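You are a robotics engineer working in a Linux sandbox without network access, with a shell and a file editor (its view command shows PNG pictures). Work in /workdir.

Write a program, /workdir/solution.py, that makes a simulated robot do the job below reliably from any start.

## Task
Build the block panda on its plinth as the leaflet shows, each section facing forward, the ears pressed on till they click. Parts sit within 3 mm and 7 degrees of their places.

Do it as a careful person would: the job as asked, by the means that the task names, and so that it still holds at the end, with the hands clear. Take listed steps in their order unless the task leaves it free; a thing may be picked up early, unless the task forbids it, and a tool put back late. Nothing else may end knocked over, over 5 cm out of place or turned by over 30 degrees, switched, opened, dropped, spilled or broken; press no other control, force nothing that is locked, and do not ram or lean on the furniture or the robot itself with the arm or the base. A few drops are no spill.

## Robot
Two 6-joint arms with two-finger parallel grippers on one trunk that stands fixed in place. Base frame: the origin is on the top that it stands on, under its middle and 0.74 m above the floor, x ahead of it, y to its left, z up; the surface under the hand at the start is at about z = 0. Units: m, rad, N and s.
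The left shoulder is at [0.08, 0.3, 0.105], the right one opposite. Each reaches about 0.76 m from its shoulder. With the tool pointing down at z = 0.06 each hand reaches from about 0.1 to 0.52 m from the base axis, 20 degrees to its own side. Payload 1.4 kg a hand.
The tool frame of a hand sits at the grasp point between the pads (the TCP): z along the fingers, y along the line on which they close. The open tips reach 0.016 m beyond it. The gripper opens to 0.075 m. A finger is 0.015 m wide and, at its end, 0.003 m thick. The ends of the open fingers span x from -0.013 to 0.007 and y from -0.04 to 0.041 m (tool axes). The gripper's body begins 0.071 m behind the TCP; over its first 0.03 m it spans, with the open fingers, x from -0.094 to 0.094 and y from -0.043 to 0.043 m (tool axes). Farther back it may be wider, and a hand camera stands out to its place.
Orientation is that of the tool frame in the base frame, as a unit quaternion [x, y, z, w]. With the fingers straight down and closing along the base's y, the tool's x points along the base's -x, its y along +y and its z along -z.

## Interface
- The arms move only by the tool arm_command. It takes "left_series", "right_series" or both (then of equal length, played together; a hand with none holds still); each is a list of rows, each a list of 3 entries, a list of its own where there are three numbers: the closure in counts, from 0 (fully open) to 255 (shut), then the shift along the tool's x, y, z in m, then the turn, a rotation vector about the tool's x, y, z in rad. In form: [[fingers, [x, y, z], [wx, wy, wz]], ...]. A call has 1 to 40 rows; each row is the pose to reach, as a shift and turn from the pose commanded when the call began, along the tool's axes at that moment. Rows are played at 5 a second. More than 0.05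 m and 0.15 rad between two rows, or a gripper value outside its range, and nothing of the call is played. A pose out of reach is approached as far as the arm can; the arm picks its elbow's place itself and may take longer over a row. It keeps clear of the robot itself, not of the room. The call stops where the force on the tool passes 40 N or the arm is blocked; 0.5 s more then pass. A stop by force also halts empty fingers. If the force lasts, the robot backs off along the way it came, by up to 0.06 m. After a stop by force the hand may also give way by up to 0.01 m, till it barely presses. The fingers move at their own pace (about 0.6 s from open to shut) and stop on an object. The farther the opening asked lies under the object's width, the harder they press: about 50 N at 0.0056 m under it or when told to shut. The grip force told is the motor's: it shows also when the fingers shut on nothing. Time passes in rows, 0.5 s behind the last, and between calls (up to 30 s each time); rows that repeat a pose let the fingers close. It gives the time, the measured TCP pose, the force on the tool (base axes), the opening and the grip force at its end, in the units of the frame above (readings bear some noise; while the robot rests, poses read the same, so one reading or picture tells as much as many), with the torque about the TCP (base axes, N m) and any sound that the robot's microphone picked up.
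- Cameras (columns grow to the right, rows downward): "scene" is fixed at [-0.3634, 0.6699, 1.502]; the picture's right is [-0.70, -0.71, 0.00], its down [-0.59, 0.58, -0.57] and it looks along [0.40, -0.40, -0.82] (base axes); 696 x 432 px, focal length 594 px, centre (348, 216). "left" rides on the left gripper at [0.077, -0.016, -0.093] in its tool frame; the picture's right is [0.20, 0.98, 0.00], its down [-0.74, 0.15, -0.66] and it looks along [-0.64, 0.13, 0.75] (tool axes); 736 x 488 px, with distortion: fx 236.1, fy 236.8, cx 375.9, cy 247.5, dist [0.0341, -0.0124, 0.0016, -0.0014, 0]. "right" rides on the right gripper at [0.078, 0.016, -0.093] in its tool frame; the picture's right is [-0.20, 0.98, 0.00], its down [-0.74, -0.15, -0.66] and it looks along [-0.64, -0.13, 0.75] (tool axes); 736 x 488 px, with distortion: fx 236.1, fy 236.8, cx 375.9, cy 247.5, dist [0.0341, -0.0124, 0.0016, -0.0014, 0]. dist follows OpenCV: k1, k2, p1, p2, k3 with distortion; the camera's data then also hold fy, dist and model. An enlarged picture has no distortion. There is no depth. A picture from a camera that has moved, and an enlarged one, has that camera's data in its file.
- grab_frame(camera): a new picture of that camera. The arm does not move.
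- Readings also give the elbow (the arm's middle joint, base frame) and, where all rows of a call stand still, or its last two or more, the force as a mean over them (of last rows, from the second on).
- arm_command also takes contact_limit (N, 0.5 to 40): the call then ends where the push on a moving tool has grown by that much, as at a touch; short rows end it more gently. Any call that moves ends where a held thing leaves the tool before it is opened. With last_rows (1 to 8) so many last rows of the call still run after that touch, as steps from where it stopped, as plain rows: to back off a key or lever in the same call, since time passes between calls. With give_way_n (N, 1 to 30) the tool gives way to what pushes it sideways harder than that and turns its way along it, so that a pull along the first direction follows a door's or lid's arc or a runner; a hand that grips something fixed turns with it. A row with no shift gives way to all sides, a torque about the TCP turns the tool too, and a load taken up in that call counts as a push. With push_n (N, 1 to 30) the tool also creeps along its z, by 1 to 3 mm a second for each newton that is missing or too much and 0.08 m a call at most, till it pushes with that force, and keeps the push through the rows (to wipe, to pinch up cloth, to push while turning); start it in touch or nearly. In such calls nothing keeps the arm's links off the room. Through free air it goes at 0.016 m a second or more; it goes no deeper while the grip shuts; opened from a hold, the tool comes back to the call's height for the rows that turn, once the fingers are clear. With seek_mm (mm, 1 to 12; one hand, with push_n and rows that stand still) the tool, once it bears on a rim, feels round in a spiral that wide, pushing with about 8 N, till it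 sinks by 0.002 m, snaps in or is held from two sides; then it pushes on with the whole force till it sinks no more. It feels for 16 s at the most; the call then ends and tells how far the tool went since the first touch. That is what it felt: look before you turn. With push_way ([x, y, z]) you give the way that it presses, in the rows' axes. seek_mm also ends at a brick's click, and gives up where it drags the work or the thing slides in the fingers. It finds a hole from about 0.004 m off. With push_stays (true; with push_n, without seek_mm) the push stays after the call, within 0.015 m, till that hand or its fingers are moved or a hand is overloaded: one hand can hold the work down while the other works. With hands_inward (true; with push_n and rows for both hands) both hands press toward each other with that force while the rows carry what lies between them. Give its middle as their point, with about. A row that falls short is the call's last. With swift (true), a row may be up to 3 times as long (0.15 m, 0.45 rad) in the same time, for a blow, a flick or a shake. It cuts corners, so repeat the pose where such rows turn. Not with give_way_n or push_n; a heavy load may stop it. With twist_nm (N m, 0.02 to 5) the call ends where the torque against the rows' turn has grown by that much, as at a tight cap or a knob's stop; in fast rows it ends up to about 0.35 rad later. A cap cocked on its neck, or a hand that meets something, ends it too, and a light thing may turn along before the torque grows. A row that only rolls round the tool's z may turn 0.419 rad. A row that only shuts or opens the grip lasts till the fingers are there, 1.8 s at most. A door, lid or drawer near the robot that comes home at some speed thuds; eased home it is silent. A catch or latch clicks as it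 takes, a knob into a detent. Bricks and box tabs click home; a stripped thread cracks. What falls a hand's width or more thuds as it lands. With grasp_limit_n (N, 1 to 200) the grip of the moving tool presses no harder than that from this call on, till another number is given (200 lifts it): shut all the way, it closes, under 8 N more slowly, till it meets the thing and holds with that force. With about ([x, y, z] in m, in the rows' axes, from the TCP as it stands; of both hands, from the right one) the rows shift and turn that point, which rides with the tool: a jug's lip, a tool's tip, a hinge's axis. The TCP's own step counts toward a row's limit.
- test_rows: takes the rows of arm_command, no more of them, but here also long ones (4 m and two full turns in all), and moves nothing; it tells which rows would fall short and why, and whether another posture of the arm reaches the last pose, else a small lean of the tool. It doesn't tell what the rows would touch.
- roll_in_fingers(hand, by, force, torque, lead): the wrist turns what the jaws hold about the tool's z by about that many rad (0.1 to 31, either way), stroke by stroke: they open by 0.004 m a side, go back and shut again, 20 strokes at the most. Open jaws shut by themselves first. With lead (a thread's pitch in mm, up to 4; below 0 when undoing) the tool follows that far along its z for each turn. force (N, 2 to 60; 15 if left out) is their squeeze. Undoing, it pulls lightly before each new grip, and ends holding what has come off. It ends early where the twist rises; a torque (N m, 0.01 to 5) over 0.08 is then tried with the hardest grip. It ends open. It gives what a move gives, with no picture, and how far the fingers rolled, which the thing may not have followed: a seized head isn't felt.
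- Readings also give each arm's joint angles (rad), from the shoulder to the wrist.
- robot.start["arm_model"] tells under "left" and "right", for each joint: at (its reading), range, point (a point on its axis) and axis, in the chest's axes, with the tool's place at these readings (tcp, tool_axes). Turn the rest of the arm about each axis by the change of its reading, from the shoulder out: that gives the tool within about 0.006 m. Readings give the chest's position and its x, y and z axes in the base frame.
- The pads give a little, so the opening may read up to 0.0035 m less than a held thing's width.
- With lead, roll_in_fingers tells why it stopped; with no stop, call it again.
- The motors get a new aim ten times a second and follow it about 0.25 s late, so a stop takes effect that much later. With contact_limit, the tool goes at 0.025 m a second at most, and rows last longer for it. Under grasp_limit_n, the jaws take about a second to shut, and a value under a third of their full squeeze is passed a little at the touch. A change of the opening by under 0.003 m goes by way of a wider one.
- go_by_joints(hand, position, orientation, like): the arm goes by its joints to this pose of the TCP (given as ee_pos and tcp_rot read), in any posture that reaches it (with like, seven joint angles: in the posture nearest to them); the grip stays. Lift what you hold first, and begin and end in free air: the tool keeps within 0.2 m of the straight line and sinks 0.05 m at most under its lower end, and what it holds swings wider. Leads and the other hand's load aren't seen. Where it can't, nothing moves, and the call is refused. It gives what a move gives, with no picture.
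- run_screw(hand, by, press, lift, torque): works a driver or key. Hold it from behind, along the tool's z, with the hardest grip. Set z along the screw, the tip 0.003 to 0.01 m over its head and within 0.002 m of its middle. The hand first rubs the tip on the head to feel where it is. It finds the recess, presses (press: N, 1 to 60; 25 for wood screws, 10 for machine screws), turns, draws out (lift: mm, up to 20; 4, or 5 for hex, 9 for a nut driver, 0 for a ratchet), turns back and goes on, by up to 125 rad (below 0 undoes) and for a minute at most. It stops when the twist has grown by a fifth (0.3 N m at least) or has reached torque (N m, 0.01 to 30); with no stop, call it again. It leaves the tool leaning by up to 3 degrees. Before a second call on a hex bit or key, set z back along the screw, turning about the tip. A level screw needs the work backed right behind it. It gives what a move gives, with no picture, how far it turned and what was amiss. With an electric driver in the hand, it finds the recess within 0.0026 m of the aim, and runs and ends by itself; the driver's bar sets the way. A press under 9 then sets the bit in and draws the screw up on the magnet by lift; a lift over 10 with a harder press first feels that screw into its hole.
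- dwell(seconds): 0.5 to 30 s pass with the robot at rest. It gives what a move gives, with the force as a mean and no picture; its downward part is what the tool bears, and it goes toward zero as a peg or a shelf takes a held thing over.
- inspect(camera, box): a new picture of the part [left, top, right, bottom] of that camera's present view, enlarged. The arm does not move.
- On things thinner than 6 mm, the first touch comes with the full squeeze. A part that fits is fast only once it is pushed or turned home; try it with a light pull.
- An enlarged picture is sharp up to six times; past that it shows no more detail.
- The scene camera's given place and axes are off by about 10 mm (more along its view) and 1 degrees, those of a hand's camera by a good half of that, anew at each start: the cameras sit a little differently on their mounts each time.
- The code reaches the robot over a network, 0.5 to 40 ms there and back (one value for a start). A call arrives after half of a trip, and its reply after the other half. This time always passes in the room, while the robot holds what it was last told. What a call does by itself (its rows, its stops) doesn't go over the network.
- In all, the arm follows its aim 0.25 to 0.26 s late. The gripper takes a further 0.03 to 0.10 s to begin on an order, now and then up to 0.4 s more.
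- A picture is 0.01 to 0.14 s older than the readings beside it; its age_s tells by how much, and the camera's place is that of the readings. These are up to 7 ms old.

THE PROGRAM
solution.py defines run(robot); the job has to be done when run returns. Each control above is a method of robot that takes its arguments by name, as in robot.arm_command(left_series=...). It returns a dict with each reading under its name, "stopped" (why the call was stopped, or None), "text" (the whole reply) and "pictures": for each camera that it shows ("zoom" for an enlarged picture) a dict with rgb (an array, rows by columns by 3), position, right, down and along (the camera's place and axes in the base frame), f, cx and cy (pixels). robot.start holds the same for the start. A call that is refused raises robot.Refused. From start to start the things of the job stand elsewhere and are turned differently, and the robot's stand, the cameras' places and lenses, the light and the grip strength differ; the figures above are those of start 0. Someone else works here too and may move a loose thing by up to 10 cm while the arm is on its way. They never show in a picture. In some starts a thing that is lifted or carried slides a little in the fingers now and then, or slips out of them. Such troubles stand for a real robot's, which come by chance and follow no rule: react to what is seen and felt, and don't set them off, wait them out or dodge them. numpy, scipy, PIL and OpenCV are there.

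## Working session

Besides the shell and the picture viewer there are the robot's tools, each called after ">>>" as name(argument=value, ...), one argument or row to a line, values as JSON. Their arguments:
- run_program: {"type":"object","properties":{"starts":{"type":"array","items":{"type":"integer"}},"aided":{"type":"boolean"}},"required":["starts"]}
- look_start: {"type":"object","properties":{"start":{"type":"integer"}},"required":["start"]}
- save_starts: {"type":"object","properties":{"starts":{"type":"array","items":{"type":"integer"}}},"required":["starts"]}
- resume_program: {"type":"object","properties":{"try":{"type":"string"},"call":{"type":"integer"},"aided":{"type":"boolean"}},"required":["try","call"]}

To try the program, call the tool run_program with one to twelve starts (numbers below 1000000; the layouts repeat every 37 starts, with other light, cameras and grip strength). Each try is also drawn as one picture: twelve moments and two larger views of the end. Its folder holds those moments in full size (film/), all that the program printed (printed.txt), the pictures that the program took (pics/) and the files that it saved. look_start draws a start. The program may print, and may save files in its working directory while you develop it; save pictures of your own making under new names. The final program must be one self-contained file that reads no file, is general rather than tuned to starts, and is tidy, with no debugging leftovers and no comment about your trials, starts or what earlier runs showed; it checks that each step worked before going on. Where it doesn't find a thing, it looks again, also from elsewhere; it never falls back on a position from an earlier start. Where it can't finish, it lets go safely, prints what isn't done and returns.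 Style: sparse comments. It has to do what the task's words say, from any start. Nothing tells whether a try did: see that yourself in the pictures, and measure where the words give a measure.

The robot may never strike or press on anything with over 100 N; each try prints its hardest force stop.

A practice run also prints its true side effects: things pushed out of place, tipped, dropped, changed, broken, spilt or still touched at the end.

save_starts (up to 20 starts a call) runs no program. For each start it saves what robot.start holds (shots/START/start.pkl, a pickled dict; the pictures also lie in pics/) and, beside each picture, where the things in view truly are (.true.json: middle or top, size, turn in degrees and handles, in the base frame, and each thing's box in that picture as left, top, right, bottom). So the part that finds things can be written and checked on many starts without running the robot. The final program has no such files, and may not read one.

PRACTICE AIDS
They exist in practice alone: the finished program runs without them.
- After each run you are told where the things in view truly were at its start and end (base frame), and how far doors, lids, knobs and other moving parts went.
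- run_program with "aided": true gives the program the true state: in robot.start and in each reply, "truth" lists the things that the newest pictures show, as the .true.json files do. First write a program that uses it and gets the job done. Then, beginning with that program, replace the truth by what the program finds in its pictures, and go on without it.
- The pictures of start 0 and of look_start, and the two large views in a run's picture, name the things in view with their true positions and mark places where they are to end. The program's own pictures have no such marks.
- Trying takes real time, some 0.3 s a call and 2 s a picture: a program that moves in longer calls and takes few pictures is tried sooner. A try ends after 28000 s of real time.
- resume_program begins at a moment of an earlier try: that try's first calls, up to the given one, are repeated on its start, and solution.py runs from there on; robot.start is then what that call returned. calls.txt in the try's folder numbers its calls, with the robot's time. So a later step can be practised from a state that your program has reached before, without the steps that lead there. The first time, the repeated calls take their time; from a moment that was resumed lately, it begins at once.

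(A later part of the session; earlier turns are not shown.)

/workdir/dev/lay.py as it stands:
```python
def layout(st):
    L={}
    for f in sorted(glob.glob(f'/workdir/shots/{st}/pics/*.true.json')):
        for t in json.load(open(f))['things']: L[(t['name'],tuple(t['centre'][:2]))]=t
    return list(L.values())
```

```bash
cd /workdir && cat src/g_arm.py; cat src/a_base.py
```

```text
# ---------------------------------------------------------------- driving an arm

OUT_OF_REACH = 'out of reach'


class Trouble(Exception):
    """A step has not worked as it should."""


class Moved(Trouble):
    """Loose parts are not where the plan took them to be."""


class Lost(Trouble):
    """The plinth is not where it was."""


class Arm(Chain):
    def __init__(self, robot, hand):
        super().__init__(hand)
        self.robot, self.counts, self.gains, self.clicked, self.bumps = robot, 0, np.ones(3), False, 0
        self.take_in(robot.start)
        picture = robot.start['pictures'][hand]
        view = self.view_of(picture, HERE)
        self.K, self.size, self.gains = view.K, np.array(view.size), colour_cast(view)
        axes = Rotation.from_matrix(np.c_[picture['right'], picture['down'], picture['along']]).as_matrix()
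        self.mount = self.fitted_mount = inv(self.tool()) @ frame(picture['position'], axes)

    def call(self, control, **arguments):
        try:
            reply = getattr(self.robot, control)(**arguments)
        except self.robot.Refused as refusal:
            raise Trouble(f'the robot refused a call ({refusal})') from refusal
        self.clicked |= any(sound in str(reply.get('heard')) for sound in ('snap', 'click'))
        return reply

    def take_in(self, reply):
        self.reply = reply
        self.reading = np.delete(reply[self.hand + '_joint angles'], 2)
        self.q, self.gap = self.reading + self.offsets, reply[self.hand + '_finger_gap']

    def camera(self, reading=None):
        return self.tool((self.reading if reading is None else reading) + self.offsets) @ self.mount

    def rows(self, path):
        back = inv(self.tool(self.reading))
        steps = [back @ self.tool(q - self.offsets) for q in path]
        return [[self.counts, M[:3, 3].tolist(), rotvec(M).tolist()] for M in steps]

    def may_reach(self, q):
        """Whether the robot, which keeps clear of its own body, lets the arm take that posture."""
        if self.clear(q, WIDEST, np.array(STAND[1:])) > .025:
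            return True
        above = np.array([q[0], -.2, 1.8, .9, np.pi / 2, q[5]])
        rows = self.rows([*np.linspace(self.q, above, 6)[1:], *np.linspace(above, q, 7)[1:]])
        text = self.call('test_rows', **{self.hand + '_series': rows})['text']
        return 'no clear posture' not in text or 'other arm' in text

    def play(self, path, **options):
        """Plays one row for each set of joint angles; tells why it was stopped, if it was."""
        while len(path):
            rows = list(itertools.takewhile(lambda row: norm(row[2]) < 2.8, self.rows(path[:40])))
            self.take_in(self.call('arm_command', **{self.hand + '_series': rows}, **options))
            self.other.take_in(self.reply)
            if self.reply['stopped'] or OUT_OF_REACH in self.reply['text']:
                return self.reply['stopped'] or OUT_OF_REACH
            path = path[len(rows):]
            if len(path):
                path = self.eased(path[:1])[:-1] + path
        return None

    def eased(self, points):
        """Rows along straight lines of the joints, easing in and out of each."""
        path = [self.q]
        for q in points:
            start = path[-1]
            poses = [self.tool(p) for p in np.linspace(start, q, 9)]
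            pace = max(max(norm(d[:3]) / .045, norm(d[3:]) / .135) for d in map(offset, poses, poses[1:]))
            n = int(8 * pace) + 3
            speed = np.minimum(np.minimum(np.arange(1, n + 1), np.arange(n, 0, -1)), 2)
            path += [start + (q - start) * share for share in np.cumsum(speed) / speed.sum()]
        return path[1:]

    def line(self, M, pivot=None, step=12 * MM, **options):
        """Goes straight to a near pose, as far as it can be reached."""
        start = self.tool()
        d = offset(start, M)
        n = int(max(norm(d[:3]) / step, norm(d[3:]) / .06)) + 1
        path = [self.solve(nudge(start, d * k / n), pivot)[0] for k in range(1, n + 1)]
        path = list(itertools.takewhile(lambda q: q is not None, path))
        if not path or norm(d[:3]) > .15:
            return OUT_OF_REACH
        return self.play(path + path[-1:], **options)

    def open_to(self, gap):
        self.counts = int(np.clip(round(255 * (1 - gap / WIDEST)), 0, 255))

    def opening(self):
        return WIDEST * (1 - self.counts / 255)

    def set_fingers(self, gap):
        self.open_to(gap)
        self.play([self.q] * 3)

    def view_of(self, picture, pose):
        K = np.array([[picture['f'], 0, picture['cx']], [0, picture.get('fy', picture['f']), picture['cy']], [0, 0, 1]])
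        rgb = np.clip(picture['rgb'] * np.float32(self.gains), 0, 255)
        view = View(rgb.astype(np.float32), K, pose)
        if np.any(picture.get('dist', 0)):
            view.rgb, view.valid = (cv2.undistort(a, K, np.array(picture['dist'])) for a in (view.rgb, view.valid))
        return view

    def shoot(self, points=None):
        """A whole picture, or one enlarged around these points."""
        if points is None:
            return self.view_of(self.call('grab_frame', camera=self.hand)['pictures'][self.hand], self.camera())
        X = apply(inv(self.camera()), points) @ self.K.T
        uv = np.clip(X[:, :2] / np.maximum(X[:, 2:], .01), 0, self.size)
        return self.enlarge((uv.min(0) + uv.max(0)) / 2, np.clip((np.ptp(uv, axis=0) / self.size).max(), 1 / 6, .9))

    def enlarge(self, middle, share):
        size = self.size * share
        corner = np.clip(middle - size / 2, 0, self.size - size)
        reply = self.call('inspect', camera=self.hand, box=[int(v) for v in (*corner, *corner + size)])
        return self.view_of(reply['pictures']['zoom'], self.camera())

    def hide_hand(self, view, bodies=()):
        """Masks what the hand hides."""
        tool = view.pose @ inv(self.mount)
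        d = Drawing(view, [(s, tool @ M) for s, M in fingers(self.gap)] + list(bodies), False)
        hidden = np.isin(d.body, (0, 1))[d.face] | view.cover([solid(tool, (-.094, -.052, -.1), (.008, .052, -.062))])
        view.valid = view.valid * ~grown(hidden, view.K[0, 0] * .014)
        return view

    def find_mount(self, views):
        """Where the camera truly sits, from the open fingers in pictures with different backgrounds."""
        view = View(np.max([v.rgb for v in views], 0), views[0].K, self.mount)
        tips = np.array([0, 0, .016])
        small = view.scaled(.25)
        dark = np.float32(np.clip(4.45 - colour_features(small.rgb)[..., :1], -.4, .4)).repeat(6, 2)
        way = unit(tips - self.mount[:3, 3])
        trials = []
        for depth in (-.012, -.006, 0, .006, .012):
            score, uv = slide(small, dark, [(s, frame(way * depth) @ M) for s, M in fingers(self.gap)], 22)
            ray = unit(small.rays(small.project(tips) + uv))
            trials.append((score, self.mount[:3, 3] + ray * (norm(tips - self.mount[:3, 3]) + depth)))
        hand = Rigid(frame(max(trials, key=lambda t: t[0])[1]), [(s, frame(-tips) @ M) for s, M in fingers(self.gap)],
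                     spread(6, .4))
        view.valid[int(view.project([.006, 0, -.028])[1]):] = 0
        align(view, [hand], [], [(k, blur, False, False, 1) for k, blur in
                                 ((.25, 2), (.25, 2), (.25, 1.5), (.5, 2), (.5, 1.5), (1, 1.5), (1, 1))])
        self.mount = self.fitted_mount = frame(tips) @ inv(hand.pose) @ self.mount


Sighting = collections.namedtuple('Sighting', 'arm reading thing relative weight')
JOINT_AXES = [(2, -1), (1, 0), (1, 0), (1, 0), (0, 1), (2, 1)]


def sighting(arm, thing, rigid, camera):
    """A thing's pose as seen from the camera, weighted by the fit and by how loosely the arm holds its pose."""
    L = lever(rigid.pose[:3, 3] - camera[:3, 3])
    variance = 4 * np.linalg.inv(rigid.seen + spread(30, 10)) + L @ np.linalg.inv(spread(1.5, .3)) @ L.T
    return Sighting(arm, arm.reading, thing, inv(camera) @ rigid.pose, np.linalg.inv(variance))


def calibrate(arms, sightings, level_of):
    """Finds the joints' zero offsets and the things' poses that agree best with all sightings."""
    things = list(dict.fromkeys(s.thing for s in sightings))
    n = 12 * len(arms)
    for _ in range(5):
        H, g = np.zeros((n + 6 * len(things),) * 2), np.zeros(n + 6 * len(things))

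        def add(columns, J, weight, error, robust=True):
            if robust:
                weight = weight / (1 + error @ weight @ error / 20)
            H[np.ix_(columns, columns)] += J.T @ weight @ J
            g[columns] -= J.T @ weight @ error

        for k, arm in enumerate(arms):
            add(12 * k + np.arange(6), np.eye(6), np.eye(6) / (2.5 * DEG) ** 2, arm.offsets, False)
            drift = offset(HERE, arm.mount @ inv(arm.fitted_mount))
            add(12 * k + np.arange(6, 12), np.eye(6), spread(.15, .5), drift, False)
        for k, thing in enumerate(things):
            level, doubt = level_of(thing)
            error = np.r_[0, 0, thing.pose[2, 3] - level, np.cross(UP, thing.pose[:3, 2])]
            add(n + 6 * k + np.arange(6), np.eye(6), spread([1e4, 1e4, doubt], [.5, .5, 1e4]) * thing.upright(), error)
        for s in sightings:
            L = links(s.arm.hand, s.reading + s.arm.offsets)
            seen = L[-1] @ s.arm.mount @ s.relative
            axes = [M[:3, a] * (sign * SIDE[s.arm.hand] or 1) for M, (a, sign) in zip(L, JOINT_AXES)]
            axes += list(L[-1][:3, :3].T)
            turns = [np.r_[np.cross(a, seen[:3, 3] - M[:3, 3]), a] for a, M in zip(axes, L + [L[-1]] * 2)]
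            J = np.c_[np.array(turns[:6]).T, np.r_[L[-1][:3, :3], np.zeros((3, 3))], np.array(turns[6:]).T, -np.eye(6)]
            add(np.r_[12 * arms.index(s.arm) + np.arange(12), n + 6 * things.index(s.thing) + np.arange(6)],
                J, s.weight, offset(s.thing.pose, seen))
        step = np.linalg.solve(H, g)
        for arm, d in zip(arms, step[:n].reshape(-1, 12)):
            arm.offsets = arm.offsets + d[:6]
            arm.mount, arm.q = nudge(HERE, d[6:]) @ arm.mount, arm.reading + arm.offsets
        for thing, d in zip(things, step[n:].reshape(-1, 6)):
            thing.pose = nudge(thing.pose, d)
"""Builds the block panda on its plinth, guided by the two hand cameras."""
import collections
import contextlib
import functools
import itertools

import cv2
import numpy as np
from scipy.sparse.csgraph import dijkstra
from scipy.spatial import ConvexHull
from scipy.spatial.distance import cdist
from scipy.spatial.transform import Rotation

MM = 1e-3
DEG = np.pi / 180
UP = np.array([0., 0, 1])


# ---------------------------------------------------------------- geometry

def rot(v):
    return cv2.Rodrigues(np.asarray(v, float))[0]


def rotvec(R):
    return Rotation.from_matrix(R[:3, :3]).as_rotvec()


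def frame(p=(0, 0, 0), R=np.eye(3)):
    M = np.eye(4)
    M[:3, :3], M[:3, 3] = R, p
    return M


def shift(x=0., y=0., z=0.):
    return frame((x, y, z))


def turn(axis, angle):
    c, s = np.cos(angle), np.sin(angle)
    i, j = (axis + 1) % 3, (axis + 2) % 3
    M = np.eye(4)
    M[i, i], M[i, j], M[j, i], M[j, j] = c, -s, s, c
    return M


def inv(M):
    return frame(-M[:3, :3].T @ M[:3, 3], M[:3, :3].T)


def apply(M, P):
    """Points moved by one pose, or by each of an array of poses."""
    if M.ndim > 2:
        return P @ M[..., :3, :3].swapaxes(-1, -2) + M[..., None, :3, 3]
    return np.asarray(P) @ M[:3, :3].T + M[:3, 3]


def nudge(M, d):
    """M shifted by d[:3] and turned about its own origin by d[3:], in the outer axes."""
    U, _, V = np.linalg.svd(rot(d[3:]) @ M[:3, :3])
    return frame(M[:3, 3] + d[:3], U @ V)


def offset(A, B):
    """The nudge that takes A to B."""
    return np.r_[B[:3, 3] - A[:3, 3], rotvec(B[:3, :3] @ A[:3, :3].T)]


def lever(arm):
    """The matrix that turns a nudge about one point into the same nudge about a point that far away."""
    return np.block([[np.eye(3), np.cross(arm, np.eye(3))], [np.zeros((3, 3)), np.eye(3)]])


def norm(v, axis=-1):
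    return np.linalg.norm(v, axis=axis)


def unit(v):
    return np.asarray(v, float) / norm(v)


def about(point, v):
    """The turn by a rotation vector about a point."""
    return frame(point) @ frame(R=rot(v)) @ frame(-point)


def swing(a, b):
    """The rotation vector that takes the unit vector a to b."""
    axis = np.cross(a, b)
    return axis * np.arctan2(norm(axis), np.dot(a, b)) / max(norm(axis), 1e-9)


def nearest_axis(M, way):
    """That one of the six axis directions of M which lies closest to the way."""
    return max([*M[:3, :3].T, *-M[:3, :3].T], key=lambda axis: axis @ way)


def heading(M):
    return np.arctan2(M[1, 0] - M[0, 1], M[0, 0] + M[1, 1])


def corners(lo, hi):
    return np.array(list(itertools.product(*zip(lo, hi))), float)


def spaced(a, b, step):
    return np.linspace(a, b, int(np.ceil(np.max(abs(np.subtract(b, a))) / step - 1e-6)) + 1)


def skin(lo, hi, step):
    """Points all over the outside of a box."""
    P = np.array(list(itertools.product(*[spaced(a, b, step) for a, b in zip(lo, hi)])))
    return P[(np.isclose(P, lo) | np.isclose(P, hi)).any(1)]
```

```bash
cd /workdir && cat dev/launch.py; ls dev; cat runs/032_start74/printed.txt | head -40; wc -l runs/032_start74/detail.txt
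```

```text
LAST=15;RESUME=None;exec(open('/workdir/dev/env.py').read());exec(open('/workdir/dev/x3.py').read())
__pycache__
build.py
c1.py
c2.py
c3.py
c4.py
c5.py
c6.py
cam14.pkl
cam15.pkl
cam16.pkl
cam3.pkl
cam5.pkl
cam6.pkl
env.py
f1.py
f2.py
f3.py
f4.py
fake.py
gmm.py
k1.py
k2.py
k3.py
k4.py
kin.py
labels.py
launch.py
lay.py
lib.py
model.txt
o1.txt
o2.txt
px.npy
show.py
sub.py
t.sh
t1.py
t10.py
t11.py
t12.py
t13.py
t14.py
t15.py
t16.py
t17.py
t18.py
t19.py
t2.py
t20.py
t21.py
t22.py
t23.py
t24.py
t3.py
t4.py
t5.py
t6.py
t7.py
t8.py
t9.py
top.py
v1.py
v2.py
v3.py
v4.py
v5.py
v6.py
v7.py
v8.py
x1.py
x2.py
x3.py
x4.py
x5.py
n 16 max err [11.9  8.2  7.6  0.8  0.7  1.7] bad []
survey views 20 real 383
Step 8: the fingers do not get round the foot.
Step 9: the shoulder has slipped out of the fingers.
Step 9: the shoulder is not to be found.
Step 9: the shoulder has slipped out of the fingers.
audit 0.0 0.6 0.9 0.8 0.6 0.3 0.4 0.7 0.8 1.1 1.6 2.0 2.4 2.7 2.4 2.5
audit 0.0 0.5 0.9 0.4 0.5 0.2 0.6 0.6 1.2 1.3 1.6 1.3 1.0 1.1 1.1 0.8
The panda is built.
real 3478 calls 908
1366 runs/032_start74/detail.txt
```

```bash
cd /workdir && cat dev/x3.py; grep -n "shoulder" runs/032_start74/detail.txt | head -80 | cut -c1-220
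```

```text
_run=run
exec(open('/workdir/dev/x2.py').read().split("def ru"+"n(")[0])
class Dump(list):
    def append(s,x):
        with open('log.pks','ab') as f: pickle.dump(x,f)
        list.append(s,(x[0],))
LOG=Dump()
def pack(v): return (cv2.imencode('.jpg',np.clip(v.rgb,0,255).astype(np.uint8),[1,98,cv2.IMWRITE_JPEG_SAMPLING_FACTOR,cv2.IMWRITE_JPEG_SAMPLING_FACTOR_444])[1],v.K,v.pose.copy(),cv2.imencode('.png',np.uint8(v.valid>.5))[1])
class Counted:
    def __init__(s,r): s.r=r;s.n=0;s.start=r.start;s.Refused=r.Refused
    def __getattr__(s,k):
        def f(**a): s.n+=1;return getattr(s.r,k)(**a)
        return f
def on_play(r,dt,arm,path,**o):
    R=arm.reply;say('  play',arm.hand[0],len(path),{k:np.round(v,1).tolist() for k,v in o.items()} or '','err',fmt(offset(arm.tool(path[-1]),arm.tool())).round(1),'F',np.round(R[arm.hand+'_ft_force']),'gap %.1f'%(arm.gap/MM),'STOP '+r[:70] if r else '',{k:v for k,v in R.items() if k not in KEYS and 'so far' not in k and 'allow' not in k and 'mean f' not in k and 'stopped' not in k} or '')
wrap(Arm,'play',on_play)
wrap(Job,'see_stack',lambda r,dt,job,arm,thing,n,first=False: say(' see %.1fs'%dt,thing.kind,fmt(offset(HERE,inv(r[1])@r[0])).round(1),'own',fmt(offset(job.room.place(n),r[1]))[[0,1,2,5]].round(1)))
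_refit=refit
def refit(view,rigid,others,starts,*a):
    p=rigid.pose;t=time.time();r=_refit(view,rigid,others,starts,*a)
    LOG.append(('refit',pack(view),[(kind_of(s),M) for s,M in rigid.placed()+others],len(rigid.bodies),p,rigid.pose,rigid.belief));say('  refit %d %.1fs'%(len(LOG)-1,time.time()-t),kind_of(rigid.bodies[0][0]),np.round(r[:3],2),fmt(offset(p,rigid.pose)).round(1))
    return r
wrap(Planner,'next_move',lambda p,dt,*a: say('PLAN %.1fs'%dt,p and (p.thing.kind,p.arm.hand,p.final,CARES.index(p.care),round(p.hold['width']/MM),'tilt',round(tilt_of(p.thing.pose@p.hold['pose'])/DEG),round(tilt_of(p.goal@p.hold['pose'])/DEG))))
wrap(Job,'take',lambda r,dt,job,p: say(' grip',fmt(offset(inv(p.hold['pose']),job.load.grip))))
wrap(Sight,'admit',lambda r,dt,s,arm,g,lead: say('ADMIT',g.kind,r.middle().round(3),round(min(lead,1e6)),'' if r.upright() else 'TIPPED'))
NT=[]
Trouble.__init__=lambda s,m: (Exception.__init__(s,m),say('TROUBLE',m),NT.append(m))[0]
def save(job):
    r=job.room;st=dict(call=ROBOT.n,things=[(t.kind,t.pose,t.step,t.lead,t.looks) for t in r.things],room=(r.mat,r.leaflet,r.floor),arms=[(a.offsets,a.mount,a.gains,a.counts,a.K,a.size) for a in job.arms],wanted=job.sight.wanted)
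    pickle.dump(st,open('state%d.pkl'%ROBOT.n,'wb'));say('STATE call',ROBOT.n,'built',len(r.built()),'t',round(job.arms[0].reply['time']),round(job.arms[1].reply['time']))
def restore(S):
    st=pickle.load(open(RESUME,'rb'));r=S.room
    for k,p,s,l,n in st['things']:
        t=Thing(k,p);t.step,t.lead,t.looks=s,l,n;r.things.append(t)
        if k=='plinth': r.plinth=t
    r.mat,r.leaflet,r.floor=st['room'];S.wanted=st['wanted'];S.learning=False;ROBOT.n=st['call']
    for a,x in zip(S.arms,st['arms']): a.offsets,a.mount,a.gains,a.counts,a.K,a.size=x;a.take_in(a.reply)
_adv=Job.advance
def advance(job,n):
    save(job)
    if n>LAST or len(NT)>30: raise KeyError('last')
    return _adv(job,n)
Job.advance=advance
if RESUME: Sight.survey=restore
else: wrap(Sight,'survey',lambda r,dt,S: (compare(S.room),print('survey views',sum(l[0]=='frame' for l in LOG),'real %.0f'%dt)))
def run(robot):
    global KEYS,ROBOT
    open('detail.txt','w');open('log.pks','w');t0=time.time();KEYS=set(robot.start)|{'stopped'};ROBOT=Counted(robot)
    if RESUME:
        d=pickle.load(open('/workdir/shots/0/start.pkl','rb'));ROBOT.start=dict(robot.start,pictures=d['pictures'])
    try: _run(ROBOT)
    except Exception: traceback.print_exc(limit=-4,file=sys.stdout)
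    print('real %.0f'%(time.time()-t0),'calls',ROBOT.n)
    T='truth' in robot.start and robot.grab_frame(camera='scene').get('truth')
    if T: pickle.dump(T,open('end.pkl','wb'));print(judge(T))
def judge(T):
    T=[true_pose(t) for t in T if t['name'] in NAMES];P=next(M for k,M in T if k=='plinth');got={0:P};out=[]
    for n,s in enumerate(STEPS[1:],1):
        C=[M@W for k,M in T if k==s.kind for W in [HERE]+[HALF_TURN]*(k in SYMMETRIC)]
        if not C or s.base not in got: out.append(s.kind+' ?');continue
        M=got[n]=min(C,key=lambda M:apart(P@s.place,M));a=offset(P@s.place,M);b=offset(got[s.base]@inv(STEPS[s.base].place)@s.place,M)
        out.append('%s %.1f/%.0f (%.1f/%.0f)'%(s.kind[:3],norm(a[:3])/MM,abs(a[5])/DEG,norm(b[:3])/MM,abs(b[5])/DEG))
    return ' '.join(out)
wrap(Arm,'may_reach',lambda r,dt,arm,q: dt>.05 and say('  reach',arm.hand[0],r))
_rec=Job.recover
def recover(job,t):
    if not isinstance(t,Trouble): NT.append(t);traceback.print_exception(t,limit=-3,file=sys.stdout)
    if len(NT)>30: raise KeyError('last')
    return _rec(job,t)
Job.recover=recover

_aj=align_jointly
def align_jointly(views,rigids,b):
    LOG.append(('joint',[pack(v) for v in views],[(kind_of(r.bodies[0][0]),r.pose) for r in rigids]));_aj(views,rigids,b)
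    say('JOINT',len(LOG)-1,[(v.pose[:3,3].round(2)) for v in views])
def on_audit(r,dt,S):
    P=S.room.plinth.pose;say('AUDIT %.0fs'%dt,' | '.join('%s %.1f,%.1f,%.1f,%.1f'%(t.kind[:2],*fmt(offset(STEPS[n].place,inv(P)@t.pose))[[0,1,2,5]]) for n,t in sorted(S.room.built().items())))
    print('audit',' '.join('%.1f'%(x[0]/MM) for x in r))
wrap(Sight,'audit',on_audit)
_fin=Job.finish
def finish(job): save(job);return _fin(job)
Job.finish=finish
wrap(Job,'see_offer',lambda r,dt,job,taker,doubt: say(' offer',fmt(offset(job.load.pose(),job.load.thing.pose)).round(1)))
wrap(Planner,'handover',lambda p,dt,*a: p and say(' handover %.1fs'%dt,p.arm.hand,p.goal[:3,3].round(2),'z1',(p.goal@p.hold['pose'])[:3,2].round(2),'z2',(p.goal@p.sequel.hold['pose'])[:3,2].round(2)))
61: guess 35 0.9s  [0.41 0.28] [('shoulder', -38954, [1.02, 0.97, 0.56])]
62: guess 36 8.4s tipped [0.41 0.28] [('shoulder', -50047, [1.02, 0.94, 0.16]), ('shoulder', -52436, [1.04, 0.89, 0.25])]
63:ADMIT shoulder [0.41  0.283 0.019] 11093 
519:PLAN 0.1s ('shoulder', 'left', True, 0, 40, 'tilt', 18, 17)
524:  refit 189 1.5s shoulder [1.04 0.97 0.33] [-1.2  0.5 -1.6 -0.   0.1  0.1]
529:  refit 190 0.6s shoulder [1.01 0.97 0.38] [-0.1 -0.9  0.4 -0.   0.  -0.2]
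533:TROUBLE the shoulder has slipped out of the fingers
538: guess 193 0.2s  [0.39 0.28] [('shoulder', -77452, [0.8, 0.88, -0.02])]
539: guess 194 2.8s tipped [0.39 0.28] [('shoulder', -76491, [0.87, 0.9, -0.02]), ('shoulder', -77428, [0.91, 0.87, -0.06])]
540: guess 195 1.2s tipped [0.39 0.28] [('shoulder', -77096, [0.85, 0.87, -0.01]), ('shoulder', -77860, [0.82, 0.86, -0.03])]
543: guess 197 0.7s  [0.38 0.27] [('shoulder', -53601, [0.86, 0.9, -0.02])]
544: guess 198 2.2s tipped [0.38 0.27] [('shoulder', -54143, [0.91, 0.87, -0.09]), ('shoulder', -54323, [0.88, 0.92, -0.09])]
545: guess 199 1.3s tipped [0.38 0.27] [('shoulder', -53897, [0.86, 0.88, -0.03]), ('shoulder', -54963, [0.86, 0.87, -0.03])]
551: guess 204 0.8s  [0.4  0.28] [('shoulder', -58770, [0.79, 0.86, -0.06])]
552: guess 205 2.6s tipped [0.4  0.28] [('shoulder', -55537, [0.86, 0.88, 0.06]), ('shoulder', -55729, [0.92, 0.9, 0.04])]
553: guess 206 1.0s tipped [0.4  0.28] [('shoulder', -56091, [1.01, 0.87, 0.01]), ('shoulder', -57381, [0.81, 0.87, -0.01])]
556: guess 208 0.2s  [0.39 0.29] [('shoulder', -48152, [0.97, 0.95, -0.13])]
557: guess 209 1.5s tipped [0.39 0.29] [('shoulder', -46298, [1.02, 0.88, -0.04]), ('shoulder', -49414, [0.99, 0.9, -0.23])]
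558: guess 210 2.1s tipped [0.39 0.29] [('shoulder', -45125, [1.04, 0.9, -0.01]), ('shoulder', -47062, [0.97, 0.94, -0.08])]
561: guess 212 0.5s  [0.39 0.28] [('shoulder', -56006, [0.86, 0.9, -0.05])]
562: guess 213 2.5s tipped [0.39 0.28] [('shoulder', -52666, [1.0, 0.94, 0.04]), ('shoulder', -56484, [0.85, 0.87, -0.1])]
563: guess 214 1.3s tipped [0.39 0.28] [('shoulder', -56172, [0.89, 0.89, -0.04]), ('shoulder', -57794, [1.02, 0.82, -0.17])]
566: guess 216 0.9s  [0.38 0.27] [('shoulder', -60361, [0.93, 0.93, -0.03])]
567: guess 217 4.5s tipped [0.38 0.27] [('shoulder', -60662, [0.96, 0.92, -0.02]), ('shoulder', -62151, [0.89, 0.93, -0.03])]
568: guess 218 1.7s tipped [0.38 0.27] [('shoulder', -60068, [0.94, 0.89, -0.01]), ('shoulder', -60574, [0.94, 0.94, -0.02])]
571: guess 220 0.2s  [0.39 0.28] [('shoulder', -58924, [0.85, 0.87, -0.09])]
572: guess 221 1.3s tipped [0.39 0.28] [('shoulder', -56183, [0.98, 0.93, 0.01]), ('shoulder', -59224, [0.84, 0.87, -0.23])]
573: guess 222 1.0s tipped [0.39 0.28] [('shoulder', -59145, [0.85, 0.88, -0.1]), ('shoulder', -59896, [0.82, 0.87, -0.13])]
593: guess 230 0.3s  [0.39 0.27] [('shoulder', -72162, [0.7, 0.84, -0.09])]
594: guess 231 2.0s tipped [0.39 0.27] [('shoulder', -70211, [0.71, 0.92, -0.06]), ('shoulder', -71099, [0.72, 0.85, -0.1])]
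595: guess 232 2.1s tipped [0.39 0.27] [('shoulder', -70071, [0.83, 0.76, -0.06]), ('shoulder', -70708, [0.87, 0.76, -0.06])]
598: guess 234 0.2s  [0.38 0.27] [('shoulder', -55839, [1.03, 0.88, -0.13])]
599: guess 235 1.8s tipped [0.38 0.27] [('shoulder', -54612, [1.01, 0.87, -0.02]), ('shoulder', -55125, [0.97, 0.92, -0.11])]
600: guess 236 0.8s tipped [0.38 0.27] [('shoulder', -54088, [1.04, 0.92, -0.03]), ('shoulder', -54461, [1.03, 0.84, -0.03])]
603: guess 238 0.3s  [0.38 0.27] [('shoulder', -31870, [1.03, 0.92, -0.01])]
604: guess 239 1.6s tipped [0.38 0.27] [('shoulder', -31440, [1.03, 0.92, 0.02]), ('shoulder', -32043, [1.03, 0.87, 0.05])]
605: guess 240 1.0s tipped [0.38 0.27] [('shoulder', -29489, [1.03, 0.94, 0.04]), ('shoulder', -31865, [1.03, 0.91, -0.01])]
613: guess 246 0.3s  [0.38 0.28] [('shoulder', -58721, [1.03, 0.87, -0.13])]
614: guess 247 1.6s tipped [0.38 0.28] [('shoulder', -55309, [1.01, 0.93, 0.0]), ('shoulder', -58022, [0.94, 0.9, -0.12])]
615: guess 248 1.3s tipped [0.38 0.28] [('shoulder', -56375, [0.95, 0.92, -0.03]), ('shoulder', -57083, [0.95, 0.9, -0.04])]
622: guess 251 0.5s  [0.4  0.25] [('shoulder', -37689, [0.59, 0.89, -0.07])]
623: guess 252 1.4s tipped [0.4  0.25] [('shoulder', -36110, [0.6, 0.86, 0.05]), ('shoulder', -37088, [0.55, 0.9, 0.04])]
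624: guess 253 2.3s tipped [0.4  0.25] [('shoulder', -35472, [0.63, 0.83, -0.03]), ('shoulder', -36185, [0.58, 0.91, 0.01])]
629: guess 256 0.5s  [0.4  0.25] [('shoulder', -38866, [0.67, 0.85, -0.05])]
630: guess 257 3.1s tipped [0.4  0.25] [('shoulder', -37622, [0.66, 0.87, 0.01]), ('shoulder', -38249, [0.67, 0.86, 0.05])]
631: guess 258 2.9s tipped [0.4  0.25] [('shoulder', -37052, [0.72, 0.87, 0.02]), ('shoulder', -38724, [0.66, 0.85, -0.05])]
637: guess 263 0.2s  [0.4  0.25] [('shoulder', -55511, [0.93, 0.93, -0.06])]
638: guess 264 1.1s tipped [0.4  0.25] [('shoulder', -55401, [0.9, 0.91, 0.01]), ('shoulder', -56310, [0.93, 0.84, -0.01])]
639: guess 265 0.8s tipped [0.4  0.25] [('shoulder', -54239, [0.93, 0.88, 0.01]), ('shoulder', -55059, [0.96, 0.91, -0.04])]
646: guess 268 0.4s  [0.39 0.29] [('shoulder', -38995, [0.91, 0.89, -0.09])]
647: guess 269 4.4s tipped [0.39 0.29] [('shoulder', -36087, [0.83, 0.92, -0.0]), ('shoulder', -36285, [0.85, 0.92, -0.0])]
648: guess 270 2.8s tipped [0.39 0.29] [('shoulder', -36375, [0.91, 0.89, -0.0]), ('shoulder', -37354, [0.72, 0.87, -0.02])]
655: guess 274 0.3s  [0.37 0.25] [('shoulder', -12033, [0.49, 0.85, 0.01]), ('shoulder', -12094, [0.68, 0.93, -0.06])]
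656: guess 275 1.1s tipped [0.37 0.25] [('shoulder', -10458, [0.57, 0.95, 0.05]), ('shoulder', -10550, [0.6, 0.95, 0.05])]
657: guess 276 1.0s tipped [0.37 0.25] [('shoulder', -10563, [0.44, 0.89, 0.11]), ('shoulder', -11259, [0.54, 0.76, 0.0])]
668: guess 281 0.2s  [0.4  0.27] [('shoulder', -54440, [0.84, 0.88, -0.01])]
669: guess 282 2.9s tipped [0.4  0.27] [('shoulder', -52689, [0.83, 0.85, 0.02]), ('shoulder', -53614, [0.93, 0.87, -0.04])]
670: guess 283 2.0s tipped [0.4  0.27] [('shoulder', -54061, [0.82, 0.84, -0.01]), ('shoulder', -54191, [1.0, 0.83, -0.04])]
680: guess 288 0.2s  [0.39 0.3 ] [('shoulder', -26450, [0.54, 0.96, -0.08])]
681: guess 289 1.6s tipped [0.39 0.3 ] [('shoulder', -25366, [0.59, 0.96, -0.01]), ('shoulder', -26765, [0.48, 0.95, -0.11])]
682: guess 290 1.4s tipped [0.39 0.3 ] [('shoulder', -25822, [0.51, 0.96, -0.05]), ('shoulder', -25871, [0.66, 0.83, -0.07])]
688: guess 295 0.3s  [0.38 0.26] [('shoulder', -63946, [0.76, 0.89, -0.12])]
689: guess 296 1.6s tipped [0.38 0.26] [('shoulder', -63240, [0.78, 0.94, -0.14]), ('shoulder', -64285, [0.8, 0.87, -0.29])]
690: guess 297 1.2s tipped [0.38 0.26] [('shoulder', -62959, [1.02, 0.7, -0.04]), ('shoulder', -63265, [0.8, 0.88, -0.09])]
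696: guess 302 0.3s  [0.03 0.64] [('shoulder', -36539, [0.49, 0.97, 0.04])]
697: guess 303 1.1s tipped [0.03 0.64] [('shoulder', -36002, [0.52, 0.97, 0.01]), ('shoulder', -36127, [0.51, 0.98, -0.03])]
698: guess 304 0.7s tipped [0.03 0.64] [('shoulder', -36133, [0.48, 0.98, 0.04]), ('shoulder', -36428, [0.46, 0.98, 0.04])]
701: guess 306 0.7s  [0.39 0.27] [('shoulder', -42106, [0.74, 0.89, -0.05])]
702: guess 307 2.9s tipped [0.39 0.27] [('shoulder', -40532, [0.69, 0.95, 0.01]), ('shoulder', -41767, [0.74, 0.89, -0.02])]
703: guess 308 0.9s tipped [0.39 0.27] [('shoulder', -41237, [0.74, 0.91, -0.02]), ('shoulder', -41444, [0.76, 0.79, -0.06])]
730: guess 326 0.1s  [0.03 0.62] [('shoulder', -27590, [0.42, 0.97, -0.04])]
731: guess 327 0.6s tipped [0.03 0.62] [('shoulder', -26656, [0.48, 0.94, -0.03]), ('shoulder', -26891, [0.46, 0.99, -0.05])]
732: guess 328 0.5s tipped [0.03 0.62] [('shoulder', -27100, [0.44, 0.98, -0.04]), ('shoulder', -27486, [0.48, 0.95, -0.04])]
735: guess 330 0.7s  [0.38 0.27] [('shoulder', -25290, [0.95, 0.95, -0.13])]
736: guess 331 2.2s tipped [0.38 0.27] [('shoulder', -20205, [0.9, 0.92, 0.11]), ('shoulder', -22041, [0.93, 0.9, 0.05])]
737: guess 332 1.8s tipped [0.38 0.27] [('shoulder', -17648, [0.91, 0.96, 0.16]), ('shoulder', -20948, [0.94, 0.93, 0.04])]
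746: guess 335 0.2s  [0.03 0.63] [('shoulder', -36991, [0.49, 0.96, 0.01])]
747: guess 336 0.8s tipped [0.03 0.63] [('shoulder', -36153, [0.5, 0.96, -0.02]), ('shoulder', -36173, [0.48, 0.99, -0.05])]
748: guess 337 0.6s tipped [0.03 0.63] [('shoulder', -36464, [0.45, 0.97, 0.01]), ('shoulder', -37020, [0.48, 0.95, 0.0])]
761: guess 343 0.2s  [0.39 0.25] [('shoulder', -52130, [0.76, 0.93, -0.23])]
```

```bash
cd /workdir && cat dev/v3.py dev/x2.py; sed -n 519,545p runs/032_start74/detail.txt | cut -c1-250; grep -n "ADMIT shoulder" runs/032_start74/detail.txt; python dev/v3.py 032_start74 380 194 198 205 209 213 217 239 332
```

```text
exec(open('/workdir/dev/env.py').read())
def unpack(p): return View(cv2.imdecode(p[0],1).astype(np.float32),p[1],p[2],cv2.imdecode(p[3],0).astype(np.float32))
def load(run):
    L=[];f=open((run if run[0]=='/' else glob.glob(f'/workdir/runs/{run}*')[0])+'/log.pks','rb')
    while True:
        try: L.append(pickle.load(f))
        except EOFError: return L
if sys.argv[0].endswith('v3.py'):
  L=load(sys.argv[1]);ims=[];sz=int(sys.argv[2])
  for n in [int(a) for a in sys.argv[3:]]:
    l=L[abs(n)];v=unpack(l[1]);v.rgb*=(.6+.4*v.valid[...,None]);k=sz/v.size[0];v=v.scaled(k) 
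    B=[(SHAPES[k],M) for k,M in l[2]] if l[0]=='refit' else [(SHAPES[g[1]],g[2]) for g in l[5][:1]] if l[0]=='guess' else [(SHAPES[k],M) for k,M in l[4]]
    o=overlay(v,B if n>=0 and B else [(SHAPES['ear'],shift(z=-9))],False)
    ims.append(label(cv2.resize(o,(sz,sz*o.shape[0]//o.shape[1])),f'{n}'))
  h=max(len(i) for i in ims);sheet([np.pad(i,((0,h-len(i)),(0,0),(0,0))) for i in ims],min(len(ims),max(1,1500//sz)))
exec(open('/workdir/dev/lay.py').read())
import re,traceback
LOG=[]
def start_no(): return int(re.search(r'start(\d+)',os.getcwd()).group(1))
def wrap(cls,name,after):
    f=getattr(cls,name) if cls else globals()[name]
    def g(*a,**k):
        t=time.time();r=f(*a,**k);after(r,time.time()-t,*a,**k);return r
    if cls: setattr(cls,name,g)
    else: globals()[name]=g
def pack(v): return (np.clip(v.rgb,0,255).astype(np.uint8),v.K,v.pose.copy(),v.valid>.5)
def kind_of(s): return next((k for k in SHAPES if SHAPES[k] is s),None)
def on_guess(r,dt,view,*a): 
    LOG.append(('guess',pack(view),a[:3],[(kind_of(s),M) for s,M in a[5]],a[6],[(g.score,g.kind,g.rigid.pose,tuple(g.match)) for g in r]))
    say(' guess %d %.1fs'%(len(LOG)-1,dt),'tipped'*(len(a[3](SHAPES['ear']))>1),a[0][:2].round(2),[(g.kind,round(g.score),np.round(g.match[:3],2).tolist()) for g in r[:2]])
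def say(*a):
    with open('detail.txt','a') as f: print(*a,file=f)
wrap(None,'guesses',on_guess)
wrap(Sight,'overview',lambda r,dt,s,arm: LOG.append(('frame',pack(r),arm.hand,arm.reading,[(t.kind,t.pose) for t in s.room.things])))
wrap(Sight,'forget',lambda r,dt,s,t: say('FORGET',t.kind,t.middle()))
wrap(Sight,'second_look',lambda r,dt,s,t: say('second look',t.kind,round(t.lead)))
wrap(Arm,'find_mount',lambda r,dt,arm,views: LOG.append(('mount',[pack(v) for v in views],arm.mount,arm.gap)))
wrap(Sight,'travel',lambda r,dt,s,arm,q,*a,**k: say('travel %.1fs'%dt,arm.hand,arm.tool()[:3,3].round(2),fmt(offset(arm.tool(q),arm.tool())).round(1)))
def compare(room):
    T=[true_pose(t) for t in layout(start_no()%37) if t['name'] in NAMES];out=[];E=[]
    if not T: return print('n',len(room.things))
    for t in room.things:
        k,M=min(T,key=lambda a:norm(apply(a[1],SHAPES[a[0]].middle)-t.middle()));d=min([offset(M@W,t.pose) for W in [HERE]+[HALF_TURN]*(k in SYMMETRIC)],key=lambda d:norm(d[3:]))
        if k!=t.kind or norm(d[:3])>.02 or norm(d[3:])>6*DEG: out.append((t.kind,k,t.middle().round(2).tolist(),fmt(d).round().tolist()))
        else: E.append(fmt(d))
    print('n',len(room.things),'max err',abs(np.array(E)).max(0).round(1),'bad',out)
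def run(robot):
    open('detail.txt','w');t0=time.time()
    arms=[Arm(robot,h) for h in HANDS];room=Room()
    for a,b in zip(arms,arms[::-1]): a.other=b
    S=Sight(room,arms,Planner(room,arms))
    try:
        S.survey()
        compare(room);print('views',sum(l[0]=='frame' for l in LOG),'real %.0f'%(time.time()-t0),S.missing(),[(a.offsets/DEG).round(1) for a in arms])
        for s in S.sightings: say(s.arm.hand,s.thing.kind,fmt(offset(s.thing.pose,s.arm.camera(s.reading)@s.relative)))
    except Exception: traceback.print_exc(file=sys.stdout)
    pickle.dump(LOG,open('log.pkl','wb'))
PLAN 0.1s ('shoulder', 'left', True, 0, 40, 'tilt', 18, 17)
  play r 21  err [-0.8 -1.6 -0.1 -0.2  0.3 -0.2] F [-3.  3. -4.] gap 34.6  
travel 6.4s right [ 0.31 -0.59  0.26] [-0.8 -1.6 -0.1 -0.2  0.3 -0.2]
  play l 16  err [-0.9  0.5  1.4 -0.1 -0.1 -0.2] F [-0.  0.  1.] gap 49.4  
travel 8.9s left [0.41 0.28 0.07] [-0.9  0.5  1.4 -0.1 -0.1 -0.2]
  refit 189 1.5s shoulder [1.04 0.97 0.33] [-1.2  0.5 -1.6 -0.   0.1  0.1]
  play l 3 {'contact_limit': 20} err [-0.2  0.4  0.3 -0.1 -0.1  0. ] F [-0. -0.  1.] gap 49.4  
  play l 6 {'contact_limit': 12} err [ 0.5 -0.  -0.9 -0.1  0.   0.1] F [1. 1. 1.] gap 49.4  
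  play l 3  err [ 0.  -0.  -0.6  0.   0.4  0. ] F [ 2. -1.  1.] gap 39.8  
  play l 4  err [ 1.6 -0.9 -2.9 -0.  -0.1 -0.1] F [ 0.  1. -2.] gap 39.8  
  refit 190 0.6s shoulder [1.01 0.97 0.38] [-0.1 -0.9  0.4 -0.   0.  -0.2]
 grip [ 0.4   0.03 -1.5   0.05 -0.04  0.21]
  play l 16  err [ 25.8 198.8  19.2   0.6  -0.2  60.9] F [ 3. -0.  2.] gap 0.0 STOP stopped in row 9 (left hand): the held thing left the tool; the comman 
TROUBLE the left arm was stopped on its way
TROUBLE the shoulder has slipped out of the fingers
  play l 4  err [ 0.1  0.5  0.   0.1 -0.   0.1] F [ 2. -1.  1.] gap 0.0  
  play l 13  err [-0.9  1.   0.7  0.3  0.2  0.3] F [-1.  1. -1.] gap 74.6  
travel 2.1s left [0.31 0.09 0.17] [-0.9  1.   0.7  0.3  0.2  0.3]
  refit 191 1.2s plinth [0.97 0.98 0.43] [-2.4 -1.2 -0.6 -0.2  1.1 -0.3]
 guess 193 0.2s  [0.39 0.28] [('shoulder', -77452, [0.8, 0.88, -0.02])]
 guess 194 2.8s tipped [0.39 0.28] [('shoulder', -76491, [0.87, 0.9, -0.02]), ('shoulder', -77428, [0.91, 0.87, -0.06])]
 guess 195 1.2s tipped [0.39 0.28] [('shoulder', -77096, [0.85, 0.87, -0.01]), ('shoulder', -77860, [0.82, 0.86, -0.03])]
  play l 8  err [ 0.4 -2.  -0.8 -0.8 -0.3 -0.3] F [-4.  1. -3.] gap 74.6  
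travel 3.2s left [0.36 0.3  0.15] [ 0.4 -2.  -0.8 -0.8 -0.3 -0.3]
 guess 197 0.7s  [0.38 0.27] [('shoulder', -53601, [0.86, 0.9, -0.02])]
 guess 198 2.2s tipped [0.38 0.27] [('shoulder', -54143, [0.91, 0.87, -0.09]), ('shoulder', -54323, [0.88, 0.92, -0.09])]
 guess 199 1.3s tipped [0.38 0.27] [('shoulder', -53897, [0.86, 0.88, -0.03]), ('shoulder', -54963, [0.86, 0.87, -0.03])]
63:ADMIT shoulder [0.41  0.283 0.019] 11093 
1008:ADMIT shoulder [0.387 0.279 0.029] 7200 TIPPED
1032:ADMIT shoulder [0.38  0.201 0.021] 14087 
1049:ADMIT shoulder [0.38  0.201 0.02 ] 1000000 
```

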